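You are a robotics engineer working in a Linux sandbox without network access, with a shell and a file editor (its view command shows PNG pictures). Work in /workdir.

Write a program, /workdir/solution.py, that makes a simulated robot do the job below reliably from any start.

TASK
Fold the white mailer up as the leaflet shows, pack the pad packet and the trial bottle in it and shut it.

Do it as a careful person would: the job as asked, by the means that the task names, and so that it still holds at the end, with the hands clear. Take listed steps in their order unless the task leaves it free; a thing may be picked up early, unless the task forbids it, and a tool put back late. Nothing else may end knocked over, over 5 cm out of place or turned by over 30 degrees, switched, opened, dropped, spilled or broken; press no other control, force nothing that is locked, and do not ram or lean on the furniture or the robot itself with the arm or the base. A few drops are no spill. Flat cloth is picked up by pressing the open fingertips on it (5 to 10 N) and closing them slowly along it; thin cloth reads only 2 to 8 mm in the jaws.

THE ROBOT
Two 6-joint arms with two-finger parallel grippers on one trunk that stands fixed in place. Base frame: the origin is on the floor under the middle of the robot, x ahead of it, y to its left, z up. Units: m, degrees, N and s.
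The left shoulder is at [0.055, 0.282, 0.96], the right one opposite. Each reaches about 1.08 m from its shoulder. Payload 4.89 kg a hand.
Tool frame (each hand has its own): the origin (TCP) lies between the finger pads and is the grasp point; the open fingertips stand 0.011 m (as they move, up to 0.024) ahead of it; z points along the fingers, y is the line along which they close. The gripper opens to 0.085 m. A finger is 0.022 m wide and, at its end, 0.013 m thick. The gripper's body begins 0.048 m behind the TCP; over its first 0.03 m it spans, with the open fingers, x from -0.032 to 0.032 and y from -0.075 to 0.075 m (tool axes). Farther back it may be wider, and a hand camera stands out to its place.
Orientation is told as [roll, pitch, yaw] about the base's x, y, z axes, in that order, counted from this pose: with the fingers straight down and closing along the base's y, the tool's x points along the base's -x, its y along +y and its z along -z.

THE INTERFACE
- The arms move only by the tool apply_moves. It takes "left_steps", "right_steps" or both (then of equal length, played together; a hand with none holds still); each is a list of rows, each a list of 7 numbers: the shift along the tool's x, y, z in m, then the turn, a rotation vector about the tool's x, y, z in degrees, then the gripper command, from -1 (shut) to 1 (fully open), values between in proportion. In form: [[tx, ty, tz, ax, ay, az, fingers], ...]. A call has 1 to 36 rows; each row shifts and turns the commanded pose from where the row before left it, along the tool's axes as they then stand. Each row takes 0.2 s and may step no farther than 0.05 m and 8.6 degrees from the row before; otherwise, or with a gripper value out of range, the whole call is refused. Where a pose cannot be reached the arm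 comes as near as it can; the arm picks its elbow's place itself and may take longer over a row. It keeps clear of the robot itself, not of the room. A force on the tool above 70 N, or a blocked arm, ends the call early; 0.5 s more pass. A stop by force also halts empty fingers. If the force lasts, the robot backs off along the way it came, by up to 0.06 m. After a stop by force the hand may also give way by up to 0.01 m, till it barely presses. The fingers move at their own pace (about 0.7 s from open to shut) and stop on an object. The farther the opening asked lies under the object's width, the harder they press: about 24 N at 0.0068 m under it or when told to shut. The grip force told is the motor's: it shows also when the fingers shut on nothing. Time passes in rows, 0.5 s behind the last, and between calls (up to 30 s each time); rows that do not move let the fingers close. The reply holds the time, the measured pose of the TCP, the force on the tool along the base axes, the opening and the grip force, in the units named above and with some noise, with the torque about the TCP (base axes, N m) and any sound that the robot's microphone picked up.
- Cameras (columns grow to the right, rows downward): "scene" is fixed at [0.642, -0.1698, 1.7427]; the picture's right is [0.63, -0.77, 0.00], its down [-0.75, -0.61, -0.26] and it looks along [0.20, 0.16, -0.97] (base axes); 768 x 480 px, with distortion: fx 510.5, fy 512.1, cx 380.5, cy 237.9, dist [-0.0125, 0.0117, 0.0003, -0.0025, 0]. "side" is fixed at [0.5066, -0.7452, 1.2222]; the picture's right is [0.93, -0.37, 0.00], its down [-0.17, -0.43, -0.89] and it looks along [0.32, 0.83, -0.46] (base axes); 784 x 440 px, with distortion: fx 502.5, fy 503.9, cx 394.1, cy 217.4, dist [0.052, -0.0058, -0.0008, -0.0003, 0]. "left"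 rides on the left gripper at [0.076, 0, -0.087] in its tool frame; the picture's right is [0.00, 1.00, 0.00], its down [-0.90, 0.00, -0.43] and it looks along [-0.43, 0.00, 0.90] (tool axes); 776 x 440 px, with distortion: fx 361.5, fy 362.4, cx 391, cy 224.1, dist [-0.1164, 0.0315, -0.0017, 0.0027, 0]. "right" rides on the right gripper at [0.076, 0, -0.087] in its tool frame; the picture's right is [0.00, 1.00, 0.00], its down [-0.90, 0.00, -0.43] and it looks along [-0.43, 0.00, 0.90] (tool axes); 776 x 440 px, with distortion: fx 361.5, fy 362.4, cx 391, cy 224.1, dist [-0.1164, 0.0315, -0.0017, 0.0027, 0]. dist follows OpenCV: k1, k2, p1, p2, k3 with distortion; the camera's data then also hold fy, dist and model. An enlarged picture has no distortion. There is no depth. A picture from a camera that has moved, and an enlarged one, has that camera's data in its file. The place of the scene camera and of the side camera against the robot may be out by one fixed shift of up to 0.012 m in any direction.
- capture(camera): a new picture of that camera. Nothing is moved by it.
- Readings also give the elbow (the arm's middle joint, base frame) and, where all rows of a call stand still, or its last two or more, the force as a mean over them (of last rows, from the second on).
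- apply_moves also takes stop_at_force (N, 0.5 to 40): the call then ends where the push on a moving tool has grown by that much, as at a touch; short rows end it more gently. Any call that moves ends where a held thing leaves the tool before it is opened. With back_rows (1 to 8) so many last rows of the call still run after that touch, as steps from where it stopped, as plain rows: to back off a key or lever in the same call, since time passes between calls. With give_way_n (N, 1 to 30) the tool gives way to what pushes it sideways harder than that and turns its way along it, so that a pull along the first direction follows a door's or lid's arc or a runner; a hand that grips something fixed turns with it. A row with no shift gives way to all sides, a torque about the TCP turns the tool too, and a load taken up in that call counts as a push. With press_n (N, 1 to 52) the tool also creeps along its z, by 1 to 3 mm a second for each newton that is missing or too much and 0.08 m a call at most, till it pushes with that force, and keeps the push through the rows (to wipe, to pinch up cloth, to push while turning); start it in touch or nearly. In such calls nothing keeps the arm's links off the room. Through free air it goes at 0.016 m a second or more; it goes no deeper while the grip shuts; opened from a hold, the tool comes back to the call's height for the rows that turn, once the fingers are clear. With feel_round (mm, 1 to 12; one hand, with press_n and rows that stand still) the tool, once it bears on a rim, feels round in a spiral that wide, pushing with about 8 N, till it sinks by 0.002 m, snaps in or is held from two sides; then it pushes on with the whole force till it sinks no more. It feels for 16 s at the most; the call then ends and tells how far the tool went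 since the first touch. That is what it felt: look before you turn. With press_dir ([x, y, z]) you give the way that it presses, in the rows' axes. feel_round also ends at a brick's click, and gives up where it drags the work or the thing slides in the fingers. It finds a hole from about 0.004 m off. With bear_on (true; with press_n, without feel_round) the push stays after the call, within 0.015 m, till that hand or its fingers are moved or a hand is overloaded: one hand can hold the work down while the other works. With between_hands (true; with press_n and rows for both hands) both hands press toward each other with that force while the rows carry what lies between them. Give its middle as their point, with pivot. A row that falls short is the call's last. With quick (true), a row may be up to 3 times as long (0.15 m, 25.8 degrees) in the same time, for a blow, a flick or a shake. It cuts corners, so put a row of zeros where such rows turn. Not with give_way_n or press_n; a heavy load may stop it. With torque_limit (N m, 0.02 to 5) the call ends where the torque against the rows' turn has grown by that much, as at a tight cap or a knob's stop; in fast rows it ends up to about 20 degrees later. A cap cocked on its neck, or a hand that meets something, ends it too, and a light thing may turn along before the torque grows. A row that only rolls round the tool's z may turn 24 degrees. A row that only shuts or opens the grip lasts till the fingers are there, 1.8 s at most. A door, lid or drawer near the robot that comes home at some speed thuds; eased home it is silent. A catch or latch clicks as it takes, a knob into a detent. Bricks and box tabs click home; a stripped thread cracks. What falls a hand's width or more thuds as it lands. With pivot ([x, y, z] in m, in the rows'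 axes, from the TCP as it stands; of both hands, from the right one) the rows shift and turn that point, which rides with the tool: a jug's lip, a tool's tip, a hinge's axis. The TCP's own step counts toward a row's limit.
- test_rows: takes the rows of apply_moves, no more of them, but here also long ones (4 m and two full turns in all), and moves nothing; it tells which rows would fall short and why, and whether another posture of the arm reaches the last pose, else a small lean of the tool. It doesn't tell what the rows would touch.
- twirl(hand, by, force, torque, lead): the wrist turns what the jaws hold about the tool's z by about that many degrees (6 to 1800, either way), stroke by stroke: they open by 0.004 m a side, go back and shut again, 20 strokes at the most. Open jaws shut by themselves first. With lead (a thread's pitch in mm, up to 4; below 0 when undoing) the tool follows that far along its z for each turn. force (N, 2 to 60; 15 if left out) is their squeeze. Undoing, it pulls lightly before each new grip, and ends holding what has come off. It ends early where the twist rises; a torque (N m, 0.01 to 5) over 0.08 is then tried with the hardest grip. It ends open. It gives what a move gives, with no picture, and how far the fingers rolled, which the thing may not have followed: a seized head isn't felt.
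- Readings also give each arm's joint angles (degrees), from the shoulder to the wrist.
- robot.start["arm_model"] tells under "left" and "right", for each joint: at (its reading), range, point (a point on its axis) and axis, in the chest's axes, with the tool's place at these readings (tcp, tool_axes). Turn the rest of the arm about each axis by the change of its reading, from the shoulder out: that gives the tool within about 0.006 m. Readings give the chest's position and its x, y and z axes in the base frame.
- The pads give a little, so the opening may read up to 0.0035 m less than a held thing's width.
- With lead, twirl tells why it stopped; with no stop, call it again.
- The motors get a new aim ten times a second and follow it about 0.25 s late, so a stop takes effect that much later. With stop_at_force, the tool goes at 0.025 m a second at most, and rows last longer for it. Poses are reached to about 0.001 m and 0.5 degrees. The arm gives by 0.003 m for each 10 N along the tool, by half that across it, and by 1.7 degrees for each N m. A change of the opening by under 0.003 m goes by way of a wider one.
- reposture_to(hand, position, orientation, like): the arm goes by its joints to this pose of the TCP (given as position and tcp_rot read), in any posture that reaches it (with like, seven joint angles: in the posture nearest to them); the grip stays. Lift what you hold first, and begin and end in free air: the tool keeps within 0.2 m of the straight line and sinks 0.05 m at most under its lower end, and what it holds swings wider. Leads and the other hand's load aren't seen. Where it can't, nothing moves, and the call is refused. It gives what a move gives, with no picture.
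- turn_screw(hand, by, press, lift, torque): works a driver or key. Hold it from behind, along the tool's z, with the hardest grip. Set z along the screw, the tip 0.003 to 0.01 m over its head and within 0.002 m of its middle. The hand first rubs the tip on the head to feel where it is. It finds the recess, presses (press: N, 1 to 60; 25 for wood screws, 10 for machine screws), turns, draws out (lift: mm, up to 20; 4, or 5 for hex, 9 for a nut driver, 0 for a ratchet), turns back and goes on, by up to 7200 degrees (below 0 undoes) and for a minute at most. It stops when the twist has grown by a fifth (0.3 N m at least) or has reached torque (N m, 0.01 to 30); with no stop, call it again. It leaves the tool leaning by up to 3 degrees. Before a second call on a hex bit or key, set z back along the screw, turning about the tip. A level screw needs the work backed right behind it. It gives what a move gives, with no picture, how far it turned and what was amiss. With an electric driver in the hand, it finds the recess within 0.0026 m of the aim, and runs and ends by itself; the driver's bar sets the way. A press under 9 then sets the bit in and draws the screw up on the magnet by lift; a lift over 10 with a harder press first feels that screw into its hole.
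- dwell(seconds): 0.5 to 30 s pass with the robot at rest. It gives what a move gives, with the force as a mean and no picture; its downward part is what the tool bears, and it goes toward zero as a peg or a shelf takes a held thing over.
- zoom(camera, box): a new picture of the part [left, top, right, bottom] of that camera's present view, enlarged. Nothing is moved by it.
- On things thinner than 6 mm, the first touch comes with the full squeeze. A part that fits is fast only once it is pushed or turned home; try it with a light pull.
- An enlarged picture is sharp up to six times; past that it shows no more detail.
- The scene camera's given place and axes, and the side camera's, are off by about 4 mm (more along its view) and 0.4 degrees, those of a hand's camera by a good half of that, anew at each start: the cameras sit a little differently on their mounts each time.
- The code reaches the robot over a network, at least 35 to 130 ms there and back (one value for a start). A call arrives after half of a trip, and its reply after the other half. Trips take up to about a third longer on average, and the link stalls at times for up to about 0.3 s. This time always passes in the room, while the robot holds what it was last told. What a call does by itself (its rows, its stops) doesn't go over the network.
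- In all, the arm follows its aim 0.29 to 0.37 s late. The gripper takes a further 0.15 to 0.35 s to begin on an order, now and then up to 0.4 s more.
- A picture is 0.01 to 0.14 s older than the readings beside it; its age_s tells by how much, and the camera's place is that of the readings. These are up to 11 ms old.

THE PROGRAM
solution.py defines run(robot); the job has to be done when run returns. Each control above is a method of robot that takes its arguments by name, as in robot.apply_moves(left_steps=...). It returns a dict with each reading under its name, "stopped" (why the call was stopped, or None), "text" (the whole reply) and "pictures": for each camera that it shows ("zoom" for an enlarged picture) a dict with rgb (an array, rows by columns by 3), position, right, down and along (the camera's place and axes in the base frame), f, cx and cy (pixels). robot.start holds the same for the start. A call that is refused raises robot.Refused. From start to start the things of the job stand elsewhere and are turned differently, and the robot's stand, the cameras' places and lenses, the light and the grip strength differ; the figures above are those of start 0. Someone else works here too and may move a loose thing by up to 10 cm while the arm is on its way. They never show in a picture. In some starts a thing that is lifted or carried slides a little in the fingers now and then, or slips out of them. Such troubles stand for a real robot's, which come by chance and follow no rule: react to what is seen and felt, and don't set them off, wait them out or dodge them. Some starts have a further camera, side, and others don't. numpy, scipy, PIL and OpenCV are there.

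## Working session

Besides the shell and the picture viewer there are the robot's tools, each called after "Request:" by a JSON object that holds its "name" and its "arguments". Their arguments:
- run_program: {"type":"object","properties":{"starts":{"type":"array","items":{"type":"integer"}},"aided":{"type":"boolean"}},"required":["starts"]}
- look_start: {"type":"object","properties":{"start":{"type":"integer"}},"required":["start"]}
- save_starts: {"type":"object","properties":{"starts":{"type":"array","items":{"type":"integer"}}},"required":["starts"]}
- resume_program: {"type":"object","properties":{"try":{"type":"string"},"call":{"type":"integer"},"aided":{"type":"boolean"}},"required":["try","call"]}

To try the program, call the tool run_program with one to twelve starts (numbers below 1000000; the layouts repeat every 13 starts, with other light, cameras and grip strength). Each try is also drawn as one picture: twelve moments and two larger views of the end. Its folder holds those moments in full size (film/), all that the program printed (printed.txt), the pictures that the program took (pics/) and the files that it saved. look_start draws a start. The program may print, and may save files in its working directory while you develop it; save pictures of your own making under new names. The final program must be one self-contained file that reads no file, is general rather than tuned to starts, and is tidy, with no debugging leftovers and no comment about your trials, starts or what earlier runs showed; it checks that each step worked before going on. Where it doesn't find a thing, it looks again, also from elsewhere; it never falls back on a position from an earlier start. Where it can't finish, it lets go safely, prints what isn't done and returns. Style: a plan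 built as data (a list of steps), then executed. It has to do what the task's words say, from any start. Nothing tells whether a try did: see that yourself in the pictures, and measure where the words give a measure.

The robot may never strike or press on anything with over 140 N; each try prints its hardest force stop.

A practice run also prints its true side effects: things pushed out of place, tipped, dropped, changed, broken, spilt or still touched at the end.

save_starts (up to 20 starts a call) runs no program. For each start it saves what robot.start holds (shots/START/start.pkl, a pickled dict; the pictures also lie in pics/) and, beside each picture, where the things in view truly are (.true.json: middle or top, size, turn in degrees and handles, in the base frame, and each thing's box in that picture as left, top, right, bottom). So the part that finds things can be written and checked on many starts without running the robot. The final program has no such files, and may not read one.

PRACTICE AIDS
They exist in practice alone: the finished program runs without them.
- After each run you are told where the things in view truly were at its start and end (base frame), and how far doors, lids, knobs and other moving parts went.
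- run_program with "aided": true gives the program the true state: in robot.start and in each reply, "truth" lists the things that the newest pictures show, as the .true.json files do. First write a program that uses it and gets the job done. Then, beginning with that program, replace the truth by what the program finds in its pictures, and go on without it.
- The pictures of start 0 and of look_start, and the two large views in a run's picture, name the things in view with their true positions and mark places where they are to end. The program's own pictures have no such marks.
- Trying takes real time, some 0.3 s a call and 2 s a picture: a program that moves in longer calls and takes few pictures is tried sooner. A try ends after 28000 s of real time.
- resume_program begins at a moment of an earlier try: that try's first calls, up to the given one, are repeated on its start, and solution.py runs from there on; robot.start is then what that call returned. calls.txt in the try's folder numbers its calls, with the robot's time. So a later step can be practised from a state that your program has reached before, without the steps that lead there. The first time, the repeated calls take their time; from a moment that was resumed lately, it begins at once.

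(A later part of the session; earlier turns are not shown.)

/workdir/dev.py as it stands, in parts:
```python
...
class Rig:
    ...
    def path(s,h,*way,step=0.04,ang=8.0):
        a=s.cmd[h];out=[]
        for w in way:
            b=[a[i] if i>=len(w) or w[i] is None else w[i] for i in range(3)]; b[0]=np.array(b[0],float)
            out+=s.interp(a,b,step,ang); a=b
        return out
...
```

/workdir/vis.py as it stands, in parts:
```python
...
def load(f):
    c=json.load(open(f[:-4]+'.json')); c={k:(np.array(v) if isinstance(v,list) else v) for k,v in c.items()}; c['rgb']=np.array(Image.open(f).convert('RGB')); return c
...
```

```bash
cd /workdir && cat src/e_poses.py src/g_plan.py; cat harness.py; cat tmp/inject.py
```

```text
# ---------------------------------------------------------------- poses at the mailer

RIDGE = 6.5
LID_RESTING, LID_HALFWAY, LID_AJAR = 52, 45, 24
FLAP_UNDER = 118
CORNER = 56


def outward(hand):
    return SIDE[hand], 0, 0


def watch_pose(box, hand, v=0):
    """Above and beside the mailer, from where the hand's camera shows all of it."""
    return box.pose((SIDE[hand] * 185, v, 245), camera=outward(hand), width=FULL_OPENING)


def front_wall_pose(box, hand, roll=0, elevation=90, u=52):
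    """Pinching the front wall, with the base rolled up about its back crease."""
    s = SIDE[hand]
    crease = vec(s * u, HALF_DEPTH * (1 - 2 * cos(roll)), CARD / 2 + 2 * HALF_DEPTH * sin(roll))
    wall = vec(0, -cos(elevation), sin(elevation))
    return box.pose(crease + 30 * wall, -wall * cos(20) - vec(s * sin(20), 0, 0), outward(hand))


def back_ear_pose(box, hand, angle):
    """A fingertip low behind a back ear folded by angle, the hand leaning clear of the lid."""
    def by_angle(*values):
        return np.interp(angle, (0, 60, 100, 160), values)

    s, twist = SIDE[hand], by_angle(0, 25, 70, 90)
    ear, behind = vec(s * cos(angle), -sin(angle), 0), vec(s * sin(angle), cos(angle), 0)
    tip = (vec(s * FRONT_HALF, HALF_DEPTH, by_angle(16, 14, 10, 7))
           + by_angle(40, 38, 35, 33) * ear + by_angle(14, 14, 13, 12) * behind)
    along = -s * by_angle(0.85, 0.8, 0.45, 0.2), by_angle(0, 0.05, 0.25, 0.36), -1
    return box.pose(tip, along, (s * cos(twist), -sin(twist), 0))


def front_ear_pose(box, hand, angle):
    """A fingertip behind a front ear folded by angle, its leading corner near the ear's end."""
    s, lever = SIDE[hand], np.interp(angle, (0, 80), (50, 33))
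    ear, behind = vec(s * cos(angle), sin(angle), 0), vec(s * sin(angle), -cos(angle), 0)
    room = CARD / 2 + 11 * abs(behind[1]) + 13 * abs(behind[0])
    return box.pose(vec(s * FRONT_HALF, -HALF_DEPTH, 22) + lever * ear + room * behind, (-s * 0.15, 0, -1))


def standing_lid_pose(box, hand, angle, u):
    """A fingertip behind the wing of a lid that stands in line with the back wall at angle."""
    s = SIDE[hand]
    return box.pose((s * u, HALF_DEPTH + 125 * cos(angle) + 9, 125 * sin(angle)), (-s * 1.2, -0.1, -1), outward(hand))


def inner_finger_pose(box, hand, u, z, lean, width, v=-4, pitch=0):
    """At a side wall, by the tip of the finger nearer the middle; the hand leans outward."""
    s = SIDE[hand]
    across = vec(s * cos(lean), 0, -sin(lean))
    return box.pose(vec(s * u, v, z) + across * width / 2, (-s * sin(lean), pitch, -cos(lean)), width=width)


def outer_finger_pose(box, hand, z, lean, width):
    """At a side wall, with the outer finger's tip on the upright wall's face."""
    return inner_finger_pose(box, hand, 86.3 - width * cos(lean), z + width * sin(lean), lean, width)


def astride_pose(box, hand, u, z, lean):
    """At a side wall: the inner fingertip at u and z, the outer one keeping the wall upright."""
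    return inner_finger_pose(box, hand, u, z, lean, (86.3 - u) / cos(lean))


def backing_pose(box, hand):
    """The back of a fingertip against the back wall, near its corner."""
    s = SIDE[hand]
    return box.pose((s * (CORNER + 6), HALF_DEPTH + 12.5, 51), (-s * 1.2, -0.24, -1), outward(hand))


class Lid:
    """The lid raised by angle from shut, on a back wall that is folded up by wall."""

    def __init__(self, box, angle, wall):
        self.box, self.angle = box, angle
        self.hinge = vec(0, HALF_DEPTH + WALL_HEIGHT * cos(wall), CARD / 2 + WALL_HEIGHT * sin(wall))
        self.along, self.inward = vec(0, -cos(angle), sin(angle)), vec(0, -sin(angle), -cos(angle))

    def point(self, u, along, inward=0):
        return self.hinge + vec(u, 0, 0) + along * self.along + inward * self.inward

    def wing_pose(self, hand, fold, lever=38, along=64):
        """A fingertip on the outside of a wing folded by that angle."""
        s = SIDE[hand]
        wing = vec(s * cos(fold), 0, 0) + sin(fold) * self.inward
        outside = vec(s * sin(fold), 0, 0) - cos(fold) * self.inward
        room = CARD / 2 + np.interp(fold, (0, 45, 90, 130), (13, 7, 2, 5))
        tip = self.point(s * LID_HALF, along) + lever * wing + room * outside - 6 * UP
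        return self.box.pose(tip, (-s * cos(20), 0, -sin(20)), UP)

    def pinch_pose(self, hand, width=5.5, u=56, along=55, gap=0):
        """The jaws round the lid's side, one pad at gap from its outer face."""
        side = vec(*outward(hand))
        across = sin(3) * side + cos(3) * self.inward
        fingers = cos(35) * (sin(3) * self.inward - cos(3) * side) - sin(35) * self.along
        tip = self.point(SIDE[hand] * u, along, -CARD / 2 - gap) + across * width / 2
        return self.box.pose(tip, fingers, self.along, width)

    def flap_pose(self, hand, fold):
        """A fingertip's rounded corner on the outside of the flap folded by that angle."""
        slope, lean = self.angle - fold, np.interp(fold, (0, 40), (0, 30))
        flap, outside = vec(0, -cos(slope), sin(slope)), vec(0, sin(slope), cos(slope))
        tip = self.point(SIDE[hand] * 10, LID_DEPTH) + 30 * flap + (5 + CARD / 2) * outside
        return self.box.pose(tip, (0, sin(lean), -cos(lean)), offset=(np.interp(fold, (0, 40), (6, -6)), 0, -5))

    def press_point(self, hand):
        return self.point(-SIDE[hand] * CORNER, LID_DEPTH - 30, -CARD / 2)

    def ridge_pose(self, hand, fold):
        """The fingertips astride the crease between lid and flap, near its far corner, with the flap
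        folded by that angle. The rear one stays off the lid where the hand would have to lean back."""
        u, slope, lever = -SIDE[hand] * CORNER, self.angle - fold, np.interp(fold, (90, FLAP_UNDER), (45, 31))
        flap, outside = vec(0, -cos(slope), sin(slope)), vec(0, sin(slope), cos(slope))
        front = self.point(u, LID_DEPTH) + lever * flap + CARD / 2 * outside
        rear = self.press_point(hand)
        rear[2] = max(rear[2], front[2] + 10)
        return self.box.pose((front + rear) / 2, np.cross(rear - front, (1, 0, 0)), outward(hand),
                             np.linalg.norm(rear - front))

    def press_pose(self, hand, width=68):
        """The rear fingertip on the lid, the other one out in front of the box."""
        tip = self.press_point(hand) - vec(0, cos(28), sin(28)) * width / 2
        return self.box.pose(tip, (0, sin(28), -cos(28)), outward(hand), width)
# ---------------------------------------------------------------- the plan

PLAN = [
    ("find the blank and the table's edge", Job.survey),
    ("calibrate the cameras", Job.calibrate),
    *[(f"put the {name} out of the way", Job.put_aside, name) for name in GOODS],
    ("lay the blank ready and grasp its front wall", Job.pinch_front_wall),
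    ("raise the front and back walls", Job.raise_walls),
    ("fold the left back ear in", Job.fold_back_ear, "left"),
    ("fold the left front ear in", Job.fold_front_ear, "left"),
    ("draw the box to the table's edge", Job.slide_box, "right", TIPPING_DEPTH),
    ("fold and lock the left side wall", Job.fold_side, "left"),
    ("change hands", Job.hand_over, "right"),
    ("fold the right back ear in", Job.fold_back_ear, "right"),
    ("fold the right front ear in", Job.fold_front_ear, "right"),
    ("fold and lock the right side wall", Job.fold_side, "right"),
    ("stand the box on the table", Job.stand_box, "left"),
    *[(f"pack the {name}", Job.pack, name) for name in GOODS],
    ("stand the box square", Job.centre_box),
    ("steady the box at the right", Job.steady_box, "right"),
    ("crease the left wing", Job.crease_wing, "left"),
    ("let go of the right wall", Job.let_go, "right"),
    ("steady the box at the left", Job.steady_box, "left"),
    ("crease the right wing", Job.crease_wing, "right"),
    ("take hold of the lid", Job.take_lid),
    ("let go of the left wall", Job.let_go, "left"),
    ("tuck the wings in", Job.tuck_wings),
    ("crease the flap", Job.crease_flap),
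    ("let go of the lid", Job.release_lid),
    ("set the right wing square", Job.spread_wing),
    ("tuck the flap in", Job.tuck_flap),
    ("press the lid shut", Job.press_lid),
    ("take the hands away", Job.withdraw),
]


def run(robot):
    job = Job(robot)
    for number, (task, step, *arguments) in enumerate(PLAN):
        try:
            step(job, *arguments)
        except (Trouble, robot.Refused) as trouble:
            print(f"Could not {task}: {trouble}.")
            print("Not done:", "; ".join(entry[0] for entry in PLAN[number:]))
            try:
                job.give_up()
            except (Trouble, robot.Refused) as trouble:
                print(f"Could not take the hands away: {trouble}.")
            return
    print("The mailer is folded, packed and shut.")
# dev harness, appended to the program in dev builds
import sys as _sys, time as _time, pickle as _pk, glob as _glob, os as _os, traceback as _tb
_sys.path.insert(0,'/workdir')
np.set_printoptions(suppress=True,precision=1,legacy='1.25')
_SH={'left':'L','right':'R','front':'F','back':'B','outer':'o','inner':'i','wall':'w','top':'t','ear':'e','lid':'lid','wing':'wg','tuck':'tuck','flap':''}
class _Spy:
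    def __init__(s,r): s.r=r; s.start=r.start; s.Refused=r.Refused; s.T={}; s.n=0; s.t=r.start['t']; s.trace=None
    def __getattr__(s,k):
        def f(**kw):
            r=getattr(s.r,k)(**kw); s.n+=1; s.t=r.get('t',s.t)
            tr=r.get('truth') or []
            if isinstance(tr,dict): tr=tr['things']
            if k=='capture':
                for t in tr: s.T[t['name']]=t
            if r.get('stopped'): print('   stop',s.n,r['stopped'][:110])
            if r.get('heard'): print('   heard',s.n,r['heard'])
            for q in r:
                if 'reach' in q: print('   ',q,r[q])
            if k=='apply_moves' and not r.get('stopped') and 'press_n' not in kw:
                F=[np.array(r[h+'_ft_force']) for h in SIDE]
                if max(map(np.linalg.norm,F))>14: print('   force',s.n,*F)
            if 'press_n' in kw: print('   press',r['left_ft_force'],r['right_ft_force'])
            if k=='apply_moves' and s.trace:
                hs=[h for h in SIDE if h+'_steps' in kw]; box=s.job.box; s.T={}
                for c in s.trace if isinstance(s.trace,tuple) else hs[:1]: s.capture(camera=c)
                m=s.T.get('white mailer'); fr=_sys._getframe()
                while fr and not isinstance(fr.f_locals.get('self'),Job): fr=fr.f_back
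                print('  .%d L%d'%(s.n,fr.f_lineno if fr else 0),*[(h[0],np.round(box.axes.T@r[h+'_ft_force']),round(r[h+'_width']*1000,1)) for h in hs],*((box.local(np.array(m['centre'])*1000),round(wrap(m['yaw']-box.yaw),1),m['tilt']) if m else ()),_angles(s.T))
            return r
        return f
def _angles(T):
    return ' '.join(''.join(_SH[w] for w in n.split()[2:])+'=%.0f'%T[n]['now'] for n in sorted(T) if abs(T[n].get('now',0))>1.5)
def run(robot):
    import contextlib
    with open('log.txt','w',buffering=1) as f, contextlib.redirect_stdout(f): _run(robot)
    print(open('log.txt').read().strip().split('\n')[-1][:60],[l[:150] for l in open('log.txt') if l.startswith('FAILED')])
def _run(robot,stop=globals().get('STOP',99)):
    from dev import Kin
    spy=_Spy(robot); spy.job=job=Job(spy); first=0; g=globals()
    st=_pk.load(open('/workdir/shots/0/start.pkl','rb')); kin={h:Kin(st,h) for h in SIDE}
    key=lambda r:np.r_[r['left_position'],r['right_position'],r['t']/3000]
    if robot.start['t']>0:
        S=[_pk.load(open(f,'rb')) for f in sorted(_glob.glob('/workdir/states2/*.pkl'),key=_os.path.getmtime)[::-1]]
        k,first,d,aim,n=min(S,key=lambda s:round(np.linalg.norm(s[0]-key(robot.start))/0.0002))
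        print('resume at',first,np.linalg.norm(k-key(robot.start)))
        first=[p[0] for p in PLAN].index(first); spy.n=n
        job.__dict__.update({a:_load(b) for a,b in d.items()}); job.arms.aim={h:job.arms.measured(h).opened(p[2]).moved(-job.arms.force(h)/STIFFNESS*(np.linalg.norm(job.arms.force(h))>2.5)) for h,p in aim.items()}; job.arms.aim_weight=dict.fromkeys(SIDE,1)
    send=Arms.send
    def checked(self,paths,options):
        for h,p in paths.items():
            q=np.delete(self.reading[h+'_joint angles'],2)
            for j,b in enumerate(p):
                q,e=kin[h].ik(b.point/1000,b.axes,q)
                pts=kin[h].fk(q)[2][3:]; edge=(job.bench.origin[0]-64)/1000 if job.bench else .59
                c=np.hypot(np.maximum(0,edge-pts[:,0]),np.maximum(0,pts[:,2]-0.74)).min()
                if c<0.08: raise RuntimeError('WRIST LOW %s row %d c=%.3f'%(h,j,c))
                if e>0.004: raise RuntimeError('UNREACH %s row %d %s %s e=%.3f'%(h,j,b.point,q,e))
        if drop and name_[0].startswith('pack') and len(paths)==1:
            (h,p),=paths.items(); L=[job.box.local(b.point) for b in p]
            J=[j for j,l in enumerate(L) if abs(l[0])<drop[0] and l[2]>95 and p[j].width==0]
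            if J and J[0]>0 and self.width(h)>30 and drop[1] in name_[0]:
                j=J[0]; k=(abs(L[j-1][0])-drop[0])/(abs(L[j-1][0])-abs(L[j][0])); at=p[j]._replace(point=p[j-1].point+k*(p[j].point-p[j-1].point))
                print('   DROP',drop); drop.clear()
                send(self,{h:p[:j]+[at]},{}); send(self,{h:[at.opened(70)]*4},{}); return send(self,{h:p[j:]},options)
        return send(self,paths,options)
    drop=list(g.get('DROPS',{}).get(round(robot.start['left_position'][0]*1e4),())); name_=['']
    he=held_ends
    def ends(p,s,pose):
        r=he(p,s,pose); print('   ends',r,*[(n,((np.array(spy.T[n]['centre'])*1000-pose.point)@pose.axes),spy.T[n].get('tilt'),round(wrap(spy.T[n]['yaw']-job.box.yaw))) for n in GOODS if n in name_[0] and n in spy.T]); return r
    g['held_ends']=ends
    Arms.send=checked
    fm,ps,fg=fit_mailer,paper_share,find_goods
    def fit(pics,state,spread,*a):
        s,q=fm(pics,state,spread,*a); m=spy.T.get('white mailer'); F=frame_of(s)
        err=(np.r_[-F.local(np.array(m['centre'])*1000)[:2],wrap(s['yaw']-m['yaw'])],'tilt',m['tilt']) if m else ''
        print('   fit #%d q=%.2f'%(spy.n,q),np.array([s[k] for k in('x','y','z','yaw')]),{k:round(s[k]) for k in spread if k in PANELS},'err',*err,'|',_angles(spy.T)); 
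        return s,q
    loc=Job.locate
    def locate(self,pics,spread,yaws):
        _pk.dump(([(p.camera,p.data) for p in pics],self.state,spread,yaws,dict(spy.T),self.bench and _save(self.bench)),open('/workdir/fits/%f.pkl'%_time.time(),'wb'))
        return loc(self,pics,spread,yaws)
    Job.locate=locate
    def share(*a): r=ps(*a); print('   share %.2f'%r,a[0].camera,list(a[2])[0]); return r
    def goods(p,s):
        r=fg(p,s)
        for n,f in r.items():
            t=spy.T.get(n)
            print('   saw',p.camera,n,f.origin[:2],*((((f.origin-np.array(t['centre'])*1000)@turn(UP,t['yaw']))[:2],round(wrap(2*(f.yaw-t['yaw']))/2,1)) if t else ()))
        return r
    di=detail_inside
    def det(*a): r=di(*a); print('   detail %.3f'%r,a[2]); return r
    g.update(detail_inside=det,fit_mailer=fit,paper_share=share,find_goods=goods)
    t0=_time.time()
    if first>=6 and 'fold and lock' not in PLAN[first][0]:
        pics=job.arms.capture('scene',*SIDE); job.locate(pics,{**PLACE_SPREAD,'back wall':8},job.state['yaw']+span(-30,30,3))
    for i,(task,step,*args) in list(enumerate(PLAN))[first:stop]:
        job.arms.wait(0.5); r=job.arms.reading
        _pk.dump((key(r),task,{a:_save(b) for a,b in job.__dict__.items() if a!='arms'},{h:tuple(p) for h,p in job.arms.aim.items()},spy.n),open('/workdir/states2/%d_%d_%f.pkl'%(i,spy.n,_time.time()),'wb'))
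        print('== %d %s  call %d t=%.1f real=%.0f'%(i,task,spy.n,spy.t,_time.time()-t0),'drift',*[job.box.local(job.box.origin+job.arms.measured(h).point-job.arms.aim[h].point) for h in SIDE],'w %.1f %.1f'%(job.arms.width('left'),job.arms.width('right')))
        name_[0]=task; spy.trace=globals().get('TRACE',{}).get(i)
        try: step(job,*args)
        except Exception as e:
            print('FAILED',repr(e),[(f.name,f.line[:70]) for f in _tb.extract_tb(e.__traceback__)[1:4]])
            for c in('scene','left','right'): spy.capture(camera=c)
            print(_angles(spy.T)); return
    print('END',_angles(spy.T),{n:job.box.local(np.array(spy.T[n]['centre'])*1000) for n in GOODS if n in spy.T})
def _save(b):
    if isinstance(b,Frame): return ('F',*b.origin,b.yaw)
    if isinstance(b,dict): return {k:_save(v) for k,v in b.items()}
    return b
def _load(b):
    if isinstance(b,tuple) and b and b[0]=='F': return Frame(*b[1:])
    if isinstance(b,dict): return {k:_load(v) for k,v in b.items()}
    return b

SLIDES={6754: (1, 5), 5433: (2, 4), 6731: (3, 5), 6209: (4, 3), 6297: (5, 3), 7029: (7, 2), 6604: (8, 3), 6143: (9, 4)}
_ro=Job.roll_over
def _roll(self):
    arms=self.arms; k=round(arms.robot.start['left_position'][0]*1e4); case=SLIDES.pop(k,None); mv=arms.move; n=[0]
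    def move(hand,*poses,**o):
        if case and hand=='right' and len(poses)>2:
            n[0]+=1
            if n[0]==case[0]:
                j=case[1]; p=poses[j]; q=p.backed(45)
                print('   SLIP',case); mv(hand,*poses[:j+1]); mv(hand,*[p.opened(7)]*3,q.opened(7),*[q]*4,step=8); poses=[x.backed(45) for x in poses[j:]]
        return mv(hand,*poses,**o)
    arms.move=move
    try: _ro(self)
    finally: del arms.move
Job.roll_over=_roll
_bd=Job.bear_down
def _b(s,*a): r=_bd(s,*a); print('   bear',a,round(r,1),s.arms.force('right')); return r
Job.bear_down=_b
_cf=Job.catch_front_wall
def _c(s): _cf(s); print('   caught',round(s.state['back wall']),round(s.state['front wall']),s.arms.width('right'),s.arms.force('right'))
Job.catch_front_wall=_c
```

```bash
cd /workdir && sed -n 420,810p src/f_job.py
```

```text
        """Roll the base over onto the pinned lid and back, with the back crease borne down on the table."""
        arms, box = self.arms, self.box

        def rolled(roll):
            return front_wall_pose(box, "right", roll, min(84, 20 + 0.75 * roll))

        def carry(poses):
            for first in range(0, len(poses), 7):
                arms.move("right", *poses[first:first + 7])
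                self.check_pinch("right")

        lid_down = self.state.get("back wall", 0)
        arms.move("right", rolled(lid_down), step=10, bend=4)
        self.check_pinch("right")
        pin = box.pose((-64, 204, 4.5), (0.6, 0.38, -1), outward("left"), offset=(6, 0, -5))
        arms.move("left", pin.raised(60), pin.raised(8))
        arms.move("left", pin, step=4)
        carry([rolled(roll) for roll in span(lid_down, 108, 5.5)])
        rise = self.bear_down("right", 7, 24)
        arms.move("left", pin.raised(30), pin.moved(box.way(-220, -5, 85)))
        carry([rolled(roll).raised(rise) for roll in (*span(113, 135, 5.5), *span(135, 147, 2))])
        arms.wait(30)
        carry([front_wall_pose(box, "right", roll, np.interp(roll, (0, 70, 120), (90, 50, 84))).raised(rise)
               for roll in span(147, 0, 5)])

    def catch_front_wall(self):
        """Grasp the front wall anew once it has got away, and take the bench for the mailer's place again.
        Left to itself, the mailer lies on its lid with the base standing up."""
        arms, self.holder = self.arms, None
        arms.move("right", arms.aim["right"].backed(50))
        pictures, yaws = self.overview(), self.state["yaw"] + span(-12, 12, 4)
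        guesses = [search_mailer(pictures[0], {**self.state, "roll": roll, "front wall": fold}, yaws)
                   for roll in (10, 30, 50, 70) for fold in (-40, 0, 40)]
        fits = [fit_mailer(pictures, guess, {**PLACE_SPREAD, "roll": 10, "front wall": 15}, WIDE_REACHES)
                for guess in guesses]
        self.state = max(fits, key=lambda fit: fit[1])[0]
        self.look(*SIDE, hinges=["roll", "front wall"])
        roll = max(0, self.state.pop("roll"))
        pinch = front_wall_pose(self.box, "right", roll, np.clip(roll + self.state["front wall"], 20, 100)).opened(56)
        arms.move("right", self.aloft("right", pinch.backed(70)), pinch.backed(70))
        arms.move("right", pinch, step=20)
        arms.grip("right", 0)
        self.state.update(x=self.bench.origin[0], y=self.bench.origin[1], yaw=self.bench.yaw)
        self.state["back wall"] = roll

    def bear_down(self, hand, least, most):
        """Set the height of the hand on the front wall so that the table pushes back with a force in that
        range; gives how far the hand rose for it."""
        arms, rise = self.arms, 0
        for _ in range(14):
            arms.wait(0.5)
            self.check_pinch(hand)
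            force = arms.force(hand)[2]
            if least < force < most:
                break
            step = np.clip((force - (least + most) / 2) / STIFFNESS, -4, 4)
            arms.move(hand, arms.aim[hand].raised(step))
            rise += step
        return rise

    def rest_box(self, hand):
        """Let the base lie level under the hand on the front wall, without being pressed."""
        self.bear_down(hand, 5, 24)
        self.bear_down(hand, 1, 3)
        self.arms.move(hand, self.arms.aim[hand].raised(1.5))

    def check_pinch(self, hand):
        if not 0.8 < self.arms.width(hand) < 4:
            raise Slipped("the front wall has slipped out of the fingers")

    def stays_folded(self, hand, folded, sprung, v=0):
        """Look (from that far behind the middle) whether hinges stand as folded rather than as sprung back."""
        self.state.update(folded)
        _, picture = self.look(hand, hinges=["back wall"], v=v)
        if paper_share(picture, self.state, sprung, self.edge[0]) < 0.5:
            return True
        self.state.update(sprung)
        return False

    def fold_back_ear(self, hand):
        """Sweep the ear far round, so that it springs back to square."""
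        arms, s = self.arms, SIDE[hand]
        for _ in range(2):
            box = self.box
            behind = back_ear_pose(box, hand, 0).moved(box.way(0, 28, 0))
            beside = behind.moved(box.way(s * 40, 0, 0))
            arms.move(hand, beside.moved(box.way(s * 50, -40, 160)), beside.raised(100), beside, behind)
            arms.move(hand, *[back_ear_pose(box, hand, angle) for angle in span(0, 163, 10)], step=15)
            arms.move(hand, *[back_ear_pose(box, hand, angle) for angle in span(163, 70, 12)],
                      back_ear_pose(box, hand, 70).backed(60), step=20)
            arms.move(hand, standing_lid_pose(box, hand, 100, 185))
            if self.stays_folded(hand, {f"{hand} back ear": 84, "back wall": 80}, {f"{hand} back ear": 10}):
                return
        raise Trouble(f"the {hand} back ear does not stay folded")

    def fold_front_ear(self, hand):
        """Sweep the ear far round, so that it springs back to square."""
        arms = self.arms
        for _ in range(2):
            box = self.box
            arms.move(hand, front_ear_pose(box, hand, -20).raised(110),
                      *[front_ear_pose(box, hand, angle) for angle in span(-20, 163, 12)])
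            arms.move(hand, *[front_ear_pose(box, hand, angle) for angle in span(163, 110, 12)],
                      front_ear_pose(box, hand, 110).raised(90), step=20)
            arms.move(hand, arms.aim[hand].moved(box.way(SIDE[hand] * 110, 0, 40)))
            if self.stays_folded(hand, {f"{hand} front ear": 85}, {f"{hand} front ear": 10}):
                return
        raise Trouble(f"the {hand} front ear does not stay folded")

    def slide_box(self, hand, depth):
        """The hand that holds the front wall slides the box until its middle is that far from the edge."""
        shift = self.bench.way(0, depth - WORK_DEPTH - self.bench.local(self.box.origin)[1], 0)
        self.arms.move(hand, self.arms.aim[hand].moved(shift), step=6)
        self.check_pinch(hand)
        self.follow_pinch()

    def stand_box(self, hand):
        self.slide_box(hand, self.standing_depth)
        self.let_go(hand)

    def fold_side(self, hand):
        """Fold and lock a side wall. The box is tipped forward over the table's edge meanwhile: the lid's
        weight then keeps the back wall upright, and the back ear low enough to fit under the wall's top."""
        arms, holder = self.arms, OTHER[hand]
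        walls = [f"{hand} {name}" for name in ("outer wall", "wall top", "inner wall", "front ear", "back ear")]
        tipping = [turn(self.bench.way(1, 0, 0), angle) for angle in span(0, TIPPED, 2)]
        self.look(hand, hinges=["back wall"])
        for tries_left in (2, 1, 0):
            level = arms.aim[holder]
            arms.move(holder, *[level.swung(self.edge, rotation) for rotation in tipping])
            box = self.box.swung(self.edge, tipping[-1])
            self.nudge_lid(box, hand)
            self.raise_side(box, hand)
            clicked = self.lock_side(box, hand)
            arms.move(holder, *[level.swung(self.edge, rotation) for rotation in tipping[::-1]])
            self.check_pinch(holder)
            stands = self.stays_folded(hand, dict.fromkeys(walls, 90), dict(zip(walls, (50, 35, 60))))
            if stands and (clicked or not tries_left):
                return
        raise Trouble(f"the {hand} side wall springs open")

    def nudge_lid(self, box, hand):
        """Push the standing lid forward, against the friction in the back wall's crease."""
        def finger(angle, u):
            return standing_lid_pose(box, hand, angle, u)

        self.arms.move(hand, finger(90, 200), finger(60, 185), finger(60, 120))
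        self.arms.move(hand, finger(97, 120), step=15)
        self.arms.move(hand, finger(70, 120), finger(70, 200), step=20)
        self.state["back wall"] = 86

    def raise_side(self, box, hand):
        """Lift a side panel from under its corner, and catch it upright between the open fingers."""
        arms = self.arms

        def finger(*values):
            return inner_finger_pose(box, hand, *values)

        under = finger(245, -24, 48, 0, -47, 0.45)
        arms.move(hand, under.raised(150), under.raised(45))
        require(not arms.move(hand, under, step=6, stop_at_force=8), "the table's edge is in the way")
        arms.move(hand, finger(202, -24, 48, 0, -47, 0.45), step=20)
        arms.move(hand, finger(200, -10, 48, 0, -46, 0.45), finger(198, 16, 48, 0, -43, 0.3),
                  finger(194, 38, 48, 0, -28, 0.1), finger(182, 58, 45, 0), step=8)
        arms.move(hand, *[finger(178 - 0.6 * w, 62 + 0.55 * w, 45 + w / 5.6, w) for w in span(0, 56, 7)], step=12)
        arms.move(hand, finger(115, 103, 55, 56), finger(85, 104, 55, 56),
                  outer_finger_pose(box, hand, 50, 55, 56), step=8)

    def lock_side(self, box, hand):
        """Fold the inner wall down over the ears, close the fingers on the double wall and drag it down.
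        Tell whether its tabs clicked home."""
        arms = self.arms
        arms.heard = ""
        for values in ((56, 80, 48), (56, 63, 30), (58, 50, 12), (62, 42, 0)):
            arms.move(hand, astride_pose(box, hand, *values), step=5, bend=5)
        arms.move(hand, outer_finger_pose(box, hand, 42, 0, 30), outer_finger_pose(box, hand, 13, 0, 30), step=8)
        squeeze = outer_finger_pose(box, hand, 13, 0, RIDGE).opened(3)
        arms.move(hand, *[outer_finger_pose(box, hand, 13, 0, w) for w in (24, 20, 16, 13, 10)], *[squeeze] * 3)
        squeeze = squeeze.moved(box.way(arms.force(hand) @ box.way(1, 0, 0) / STIFFNESS, 0, 0))
        arms.move(hand, squeeze, squeeze.backed(-16), squeeze.backed(-9), step=2)
        self.let_go(hand)
        return "click" in arms.heard

    def hand_over(self, giver):
        """The other hand takes over the front wall."""
        arms, taker = self.arms, OTHER[giver]
        pinch = front_wall_pose(self.box, taker, u=48).opened(30)
        arms.move(taker, pinch.backed(90).moved(self.box.way(SIDE[taker] * 80, 0, 40)), pinch.backed(70))
        arms.move(taker, pinch, step=20)
        arms.grip(taker, 0)
        self.check_pinch(taker)
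        self.let_go(giver)
        self.holder = taker
        self.look(giver, hinges=["back wall"])

    def let_go(self, hand):
        """Open a pinch on a wall and draw the hand up and out to the side."""
        arms = self.arms
        arms.grip(hand, 30)
        if hand == self.holder:
            self.holder = None
        arms.move(hand, arms.aim[hand].backed(30), step=10)
        require(np.linalg.norm(arms.force(hand)) < 4, "the fingers are caught in the box")
        clear = arms.aim[hand].backed(50)
        arms.move(hand, clear, clear.moved(self.box.way(SIDE[hand] * 120, 0, 60)))

    # The lid

    def lid(self, angle=None):
        """The lid raised by that angle, or else standing in line with the back wall."""
        standing = 179 - self.state["back wall"]
        angle = standing if angle is None else angle
        return Lid(self.box, angle, np.interp(angle, (55, standing), (89, self.state["back wall"])))

    def steady_box(self, hand):
        """Take hold of that hand's side wall."""
        arms, s = self.arms, SIDE[hand]
        for _ in range(3):
            self.look(*SIDE, hinges=["back wall"])
            hold = self.box.pose((s * 83, -22, 42), (0, sin(30), -cos(30)), width=RIDGE).opened(30)
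            arms.move(hand, hold.backed(60).moved(self.box.way(s * 100, -20, 70)), hold.backed(45))
            if not arms.move(hand, hold, step=5, stop_at_force=6) and 4 < arms.grip(hand, 2) < 10:
                return
            self.let_go(hand)
        raise Trouble(f"the {hand} side wall is not grasped")

    def crease_wing(self, hand):
        """Sweep a wing of the standing lid round, so that it stays half folded."""
        arms, wing = self.arms, f"{hand} wing"
        for _ in range(2):
            self.look(hand, hinges=["back wall"])
            sweep = [self.lid().wing_pose(hand, fold) for fold in (*span(-25, 115, 10), *span(115, 55, 12))]
            arms.move(hand, sweep[0].backed(90))
            arms.move(hand, *sweep, sweep[-1].backed(90), step=20)
            if self.stays_folded(hand, {wing: 58}, {wing: 0}, -70):
                return
        raise Trouble(f"the {wing} does not stay folded")

    def take_lid(self):
        """The right hand folds its wing flat and pinches it to the lid."""
        arms = self.arms
        for _ in range(3):
            lid = self.lid()
            ready = lid.pinch_pose("right", 36, 125, 90, 6)
            arms.move("right", ready.backed(60), ready)
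            arms.move("right", lid.pinch_pose("right", 36, 70, 62, 3), lid.pinch_pose("right", 36), step=10)
            arms.move("right", *[lid.pinch_pose("right", width) for width in (30, 24, 18, 13, 9, 5.5)])
            if 3 < arms.grip("right", 0) < 8:
                return
            arms.grip("right", 36)
            arms.move("right", ready, ready.backed(60), step=15)
            self.look("right", hinges=["back wall"])
        raise Trouble("the lid and its right wing are not grasped")

    def swing_lid(self, first, last, left_pose=None):
        """The right hand swings the lid, while the left hand keeps its pose on it if it has one."""
        lids = [self.lid(angle) for angle in span(first, last, 3)]
        routes = {"right": [lid.pinch_pose("right").opened(0) for lid in lids]}
        if left_pose:
            routes["left"] = [left_pose(lid) for lid in lids]
        self.arms.together(routes)
        require(3 < self.arms.width("right") < 8, "the lid has slipped out of the fingers")

    def stands_as(self, angle, folded, sprung):
        """Look from above, with the lid raised by angle, that a flap of it does not stand out as sprung."""
        self.arms.move("left", self.aloft("left"), self.box.pose((-45, 0, 255), camera=outward("left"), width=60))
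        self.state.update({"lid": 180 - angle - self.state["back wall"], "right wing": 90, **folded})
        return paper_share(*self.arms.capture("left"), self.state, sprung, self.edge[0]) < 0.5

    def tuck_wings(self):
        """Hold the left wing folded in until the lowered lid has both wings inside the side walls."""
        arms, lid = self.arms, self.lid()
        sweep = [lid.wing_pose("left", fold, 30, 72) for fold in span(20, 100, 10)]
        for _ in range(3):
            arms.move("left", sweep[0].backed(70))
            arms.move("left", *sweep, step=20)
            self.swing_lid(lid.angle, LID_HALFWAY, lambda lid: lid.wing_pose("left", 100, 30, 72))
            arms.move("left", *[arms.aim["left"].backed(distance) for distance in (7, 14, 20, 80)])
            if self.stands_as(LID_HALFWAY, {"left wing": 88}, {"left wing": 55}):
                return
            arms.move("left", watch_pose(self.box, "left"))
            self.swing_lid(LID_HALFWAY, lid.angle)
        raise Trouble("the left wing does not go in")

    def crease_flap(self):
        """Sweep the flap round, so that it stays half folded."""
        arms, lid = self.arms, self.lid(LID_HALFWAY)
        sweep = [lid.flap_pose("left", fold) for fold in (*span(-15, 118, 8), *span(118, 55, 12))]
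        arms.move("left", sweep[0].raised(50))
        arms.move("left", *sweep, sweep[-1].raised(70), step=15)

    def release_lid(self):
        """Crease the lid's hinge so that it rests half open, and let go of it."""
        arms, lid = self.arms, self.lid(LID_RESTING)
        self.swing_lid(LID_HALFWAY, LID_AJAR)
        self.swing_lid(LID_AJAR, LID_RESTING)
        arms.move("right", *[lid.pinch_pose("right", width) for width in (9, 13, 18, 24, 30, 36, 36)])
        clear = lid.pinch_pose("right", 36, 125, 100)
        arms.move("right", lid.pinch_pose("right", 36, 85, 72), clear, clear.backed(60), step=12)
        self.state.update({"back wall": 89, "lid": 91 - LID_RESTING, "flap": 62})

    def spread_wing(self):
        """Reach in under the lid and push the right wing, which the pinch has folded too far, out to its wall."""
        arms = self.arms
        self.see_lid()
        inside, spread = (self.box.pose((u, -22, 92), (sin(12), cos(12), -0.2), (-sin(20), 0, cos(20)))
                          for u in (35, 66))
        before = inside.backed(90)
        aside = before.moved(self.box.way(-170, 0, 110))
        arms.move("left", aside, before)
        arms.move("left", inside, step=20)
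        arms.move("left", spread, step=5)
        arms.move("left", inside, before, step=20)
        arms.move("left", aside)

    def see_lid(self):
        """Find the box and its half open lid; gives the angle by which that is raised."""
        self.look(*SIDE, hinges=["lid", "flap"])
        require(35 < 91 - self.state["lid"] < 68, "the lid does not rest half open")
        require(self.state["flap"] > 25, "the flap does not stay folded")
        return 91 - self.state["lid"]

    def tuck_flap(self):
        """The right hand pinches the flap under and lowers the lid until it is inside the front wall.
        The left hand meanwhile keeps the box from sliding back."""
        arms = self.arms
        for _ in range(3):
            angle = self.see_lid()
            backing = backing_pose(self.box, "left")
            behind = backing.moved(self.box.way(0, 10, 0))
            aside = behind.moved(self.box.way(-110, -15, 60))
            folds = span(self.state["flap"] - 12, FLAP_UNDER, 12)
            angles = np.interp(folds, (folds[0], 80), (angle + 2, min(angle, LID_HALFWAY)))
            pinch = [self.lid(angle).ridge_pose("right", fold) for angle, fold in zip(angles, folds)]
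            arms.move("left", aside)
            arms.move("left", behind, step=20)
            arms.move("left", backing, step=5)
            arms.move("right", pinch[0].raised(50))
            arms.move("right", *[pose for pose in pinch for _ in range(2)], step=15)
            lids = [self.lid(angle) for angle in span(angles[-1], LID_AJAR, 3)]
            landed = arms.move("right", *[lid.ridge_pose("right", FLAP_UNDER) for lid in lids], stop_at_force=7)
            if not landed:
                arms.move("right", *[lids[-1].press_pose("right", width) for width in (38, 44, 50, 56, 62, 68, 68)])
            arms.move("left", behind, aside, watch_pose(self.box, "left"))
            self.state.update({"lid": 91 - LID_AJAR, "flap": 100})
            if not landed and paper_share(*arms.capture("right"), self.state, {"flap": 60}, self.edge[0]) < 0.5:
                return
            clear = self.lid(65).press_pose("right")
            arms.move("right", clear, clear.backed(70), step=10)
            self.state.update({"lid": 91 - LID_HALFWAY, "flap": 65})
        raise Trouble("the flap does not go in")

    def press_lid(self):
        """Press the lid down until it stays shut."""
        arms = self.arms
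        for first in (LID_AJAR, LID_HALFWAY, LID_HALFWAY):
            presses = [self.lid(angle).press_pose("right") for angle in span(first, -2, 3)]
            arms.move("right", presses[0])
            arms.move("right", *presses, stop_at_force=12)
            arms.move("right", arms.aim["right"].backed(120), step=20)
            if self.is_shut():
                return
        raise Trouble("the lid does not stay down")

    def is_shut(self):
        """Look that the lid lies down and that none of its flaps stands out."""
        self.state.update({"back wall": 90, "lid": 90, "flap": 90})
        _, *pictures = self.look(*SIDE)
        return all(paper_share(picture, self.state, sprung, self.edge[0]) < 0.5 for picture in pictures
                   for sprung in ({"lid": 70}, {"flap": 30}, {f"{picture.camera} wing": 0}))

    def withdraw(self):
        self.overview()

    def give_up(self):
        """Put down whatever is held, and take the hands away."""
        arms, holder = self.arms, self.holder
        for hand in SIDE:
            if hand != holder:
                if arms.aim[hand].width == 0 and arms.width(hand) > 30:
                    self.lower(hand, arms.aim[hand].raised(self.state["z"] - arms.aim[hand].point[2]))
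                arms.grip(hand, min(arms.width(hand) + 15, FULL_OPENING))
                arms.move(hand, arms.aim[hand].backed(80), step=15)
        if holder:
            arms.move(holder, front_wall_pose(self.box, holder).raised(2), step=6, bend=2)
            self.stand_box(holder)
        self.withdraw()
```

```bash
cd /workdir && cat dev.py | head -70; ls runs/080_start23 runs/080_start23/pics | head -60; cat runs/080_start23/printed.txt | tail -20
```

```text
import numpy as np, time, json, pickle
np.set_printoptions(suppress=True)
from scipy.spatial.transform import Rotation as Rot
R0=np.diag([-1.,1.,-1.])
def rpy2R(a): return Rot.from_euler('xyz',a,degrees=True).as_matrix()@R0
def R2rpy(R): return Rot.from_matrix(R@R0.T).as_euler('xyz',degrees=True)
def rot(axis,deg):
    a=np.array(axis,float); return Rot.from_rotvec(a/np.linalg.norm(a)*np.radians(deg)).as_matrix()
def Rz(d): return rot([0,0,1],d)
def A(*x): return np.array(x,float)
def G(w): return float(np.clip(w/0.085*2-1,-1,1))
def tipz(w):
    y=0.037-(0.0854-w)/2
    return 0.011+np.sqrt(0.0575**2-y*y)-0.044
SH={'left':'L','right':'R','front':'F','back':'B','outer':'o','inner':'i','wall':'w','top':'t','ear':'e','lid':'lid','wing':'wg','tuck':'tuck','flap':''}
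class Rig:
    def __init__(s,robot):
        s.r=robot; s.last=robot.start; s.cmd={}; s.T={}; s.n=0
        for h in('left','right'):
            s.sync(h); s.cmd[h][2]=s.last[h+'_width'] if s.last[h+'_width']>0.004 else 0
        s.take(robot.start); st=pickle.load(open('/workdir/shots/0/start.pkl','rb')); s.kin={h:Kin(st,h) for h in('left','right')}
        if robot.start['t']>0:
            import glob,os
            num=lambda f:np.array(os.path.basename(f)[:-4].split('_'),float)
            k=num(s.key(robot.start))
            f=min(glob.glob('/workdir/states/*.pkl'),key=lambda f:(round(np.linalg.norm((num(f)-k)/[0.03*k[0]+1,0.004,0.004])/2),-os.path.getmtime(f)))
            s.cmd,s.T,s.cams,s.mem,s.n=pickle.load(open(f,'rb'))
        else: s.cams={k:dict(v,rgb=np.zeros(v['rgb'].shape[:2]+(0,))) for k,v in robot.start['pictures'].items()}; s.mem={}
    def key(s,r): return '/workdir/states/%.1f_%.3f_%.3f.pkl'%(r['t'],r['left_position'][0],r['right_position'][0])
    def mark(s,tag=''):
        s.take(s.r.dwell(seconds=0.5)); s.n+=1
        pickle.dump((s.cmd,s.T,s.cams,s.mem,s.n),open(s.key(s.last),'wb')); print('MARK',tag,'t=%.1f'%s.last['t'])
    def take(s,r):
        s.last=r if 'left_position' in r else s.last
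        s.fresh=set()
        tr=r.get('truth') or []
        if isinstance(tr,dict): tr=tr['things']
        for t in tr: s.T[t['name']]=t; s.fresh.add(t['name'])
    def meas(s,h): return np.array(s.last[h+'_position']),rpy2R(s.last[h+'_tcp_rot'])
    def sync(s,h):
        p,R=s.meas(h); s.cmd[h]=[p,R,s.cmd[h][2] if h in s.cmd else 0.085]
    def F(s,h): return np.array(s.last[h+'_ft_force'])
    def angles(s):
        return ' '.join(''.join(SH[w] for w in n.split()[2:])+'=%.0f'%s.T[n]['now'] for n in sorted(s.fresh) if abs(s.T[n].get('now',0))>0.5 and not(s.mem.get('tray') and abs(s.T[n]['now']-90)<4 and n.split()[-2:][0] in('outer','inner','wall','front','back') and len(n.split())==5))
    def look(s,cams=('scene',),tag=''):
        fr=set()
        for c in cams:
            s.take(s.r.capture(camera=c)); s.n+=1; fr|=s.fresh
        s.fresh=fr; m=s.T.get('white mailer',{})
        print(tag,'#%d'%s.n,m.get('centre'),m.get('yaw'),m.get('tilt'),s.angles())
    def frame(s):
        m=s.T['white mailer']; return A(m['centre'][0],m['centre'][1],0.74),Rz(m['yaw'])
    def interp(s,a,b,step=0.04,ang=8.0,n=None):
        rv=Rot.from_matrix(a[1].T@b[1]).as_rotvec()
        if n is None: n=max(1,int(np.ceil(max(np.linalg.norm(b[0]-a[0])/step,np.degrees(np.linalg.norm(rv))/ang)-1e-9)))
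        return [[a[0]+(b[0]-a[0])*k/n,a[1]@Rot.from_rotvec(rv*k/n).as_matrix(),b[2]] for k in range(1,n+1)]
    def rows(s,h,path):
        out=[];p,R,_=s.cmd[h]
        for q,Q,w in path:
            out.append([*map(float,R.T@(q-p)),*map(float,np.degrees(Rot.from_matrix(R.T@Q).as_rotvec())),G(w)]); p,R=q,Q
        return out
    def play(s,left=None,right=None,**kw):
        P={h:list(p) for h,p in(('left',left),('right',right)) if p}
        n=max(len(p) for p in P.values())
        for p in P.values(): p+=[p[-1]]*(n-len(p))
        for h,p in P.items():
            q=np.delete(s.last[h+'_joint angles'],2)
            for j,(a,b,_) in enumerate(p):
                q,e=s.kin[h].ik(a,b,q)
                pts=s.kin[h].fk(q)[2][3:]; c=np.hypot(np.maximum(0,s.mem.get('edge',0.591)-pts[:,0]),np.maximum(0,pts[:,2]-0.74)).min()
runs/080_start23:
calls.txt
film
film.png
log.txt
pics
printed.txt
solution.py

runs/080_start23/pics:
000_left.json
000_left.png
000_right.json
000_right.png
000_scene.json
000_scene.png
000_side.json
000_side.png
003_scene.json
003_scene.png
004_left.json
004_left.png
005_right.json
005_right.png
009_scene.json
009_scene.png
010_left.json
010_left.png
011_right.json
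011_right.png
017_left.json
017_left.png
018_right.json
018_right.png
021_left.json
021_left.png
022_right.json
022_right.png
023_scene.json
023_scene.png
025_left.json
025_left.png
026_right.json
026_right.png
030_scene.json
030_scene.png
031_left.json
031_left.png
032_right.json
032_right.png
034_left.json
034_left.png
039_left.json
039_left.png
042_scene.json
042_scene.png
043_left.json
043_left.png
044_right.json
044_right.png
FAILED Trouble('a move was stopped: stopped in row 6 (right  ["FAILED Trouble('a move was stopped: stopped in row 6 (right hand): the force on the tool passed its limit at 70 N (the readings are from after the sto"]
```

```bash
cd /workdir && sed -n 70,140p dev.py | grep -n "class Kin" ; awk '/^class Kin/,0' dev.py | head -50; python3 - <<'E'
import glob,pickle,os,numpy as np
for f in sorted(glob.glob('states2/4_58_*.pkl'),key=os.path.getmtime)[-4:]:
    k,t,d,aim,n=pickle.load(open(f,'rb')); print(f,k,d['bench'],d['goods'],{a:round(d['state'][a],1) for a in 'x y z yaw'.split()})
E
```

```text
48:class Kin:
class Kin:
    def __init__(s,start,h):
        m=start['arm_model'][h]; idx=[0,1,3,4,5,6]
        C=np.array(start['chest position'])
        s.at=np.array(m['at'])[idx]; s.rng=np.array(m['range'])[idx]
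        s.pt=np.array(m['point'])[idx]+C; s.ax=np.array(m['axis'])[idx]; s.ax/=np.linalg.norm(s.ax,axis=1)[:,None]
        s.p=np.array(m['tcp'])+C; s.R=np.array(m['tool_axes']).T
    def fk(s,q):
        R=np.eye(3);t=np.zeros(3);pts=[];axs=[]
        for i in range(6):
            pts.append(R@s.pt[i]+t); axs.append(R@s.ax[i])
            Q=Rot.from_rotvec(s.ax[i]*np.radians(q[i]-s.at[i])).as_matrix()
            t=t+R@(s.pt[i]-Q@s.pt[i]); R=R@Q
        return R@s.p+t,R@s.R,np.array(pts),np.array(axs)
    def ik(s,p,R,q,it=40):
        q=np.array(q,float)
        for _ in range(it):
            P,Q,pts,axs=s.fk(q)
            e=np.r_[p-P,0.3*Rot.from_matrix(R@Q.T).as_rotvec()]
            if np.linalg.norm(e)<2e-4: break
            J=np.r_[np.cross(axs,P-pts).T,0.3*axs.T]
            d=np.degrees(J.T@np.linalg.solve(J@J.T+1e-4*np.eye(6),e))
            q=np.clip(q+d*min(1,20/abs(d).max()),s.rng[:,0],s.rng[:,1])
        return q,np.linalg.norm(e)
    def solve(s,p,R):
        for q6 in(0,120,-120):
            q,e=s.ik(p,R,[0,30,90,120,90,q6],100)
            if e<0.001: return q
        raise RuntimeError('no ik %s %s'%(p,np.round(q)))
def px(c,p):
    d=np.array(p)-c['position']; z=d@c['along']
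    return c['cx']+c['f']*(d@c['right'])/z, c['cy']+c['f']*(d@c['down'])/z, c['f']/z
def zoom(g,cam,p,half=0.1,tag=''):
    c=g.r.start['pictures'][cam] if 'cams' not in g.__dict__ else g.cams[cam]
    x,y,k=px(c,p); half*=k; H,W=c['rgb'].shape[:2]
    r=g.r.zoom(camera=cam,box=[int(max(0,x-half*1.7)),int(max(0,y-half)),int(min(W,x+half*1.7)),int(min(H,y+half))]); g.take(r); g.n+=1
    m=g.T.get('white mailer',{})
    print(tag,'z#%d'%g.n,m.get('centre'),m.get('yaw'),m.get('tilt'),g.angles())
    return r
def Rzy(z,y):
    z=A(*z)/np.linalg.norm(z); y=A(*y); y=y-z*(y@z); y/=np.linalg.norm(y); return np.array([np.cross(y,z),y,z]).T
states2/4_58_1797896804.681819.pkl [ 0.4811  0.4207  1.0699  0.48   -0.4201  1.0711  0.0253] ('F', np.float64(756.0), np.float64(0.0), np.float64(739.9832192447006), np.float64(-90.0)) {'pad packet': ('F', np.float64(915.7886286195783), np.float64(398.8540530944707), np.float64(739.9832192447006), 180.0), 'trial bottle': ('F', np.float64(799.7584327080895), np.float64(-430.8741837021299), np.float64(739.9832192447006), 180.0)} {'x': np.float64(854.1), 'y': np.float64(-94.5), 'z': np.float64(740.0), 'yaw': np.float64(80.2)}
```

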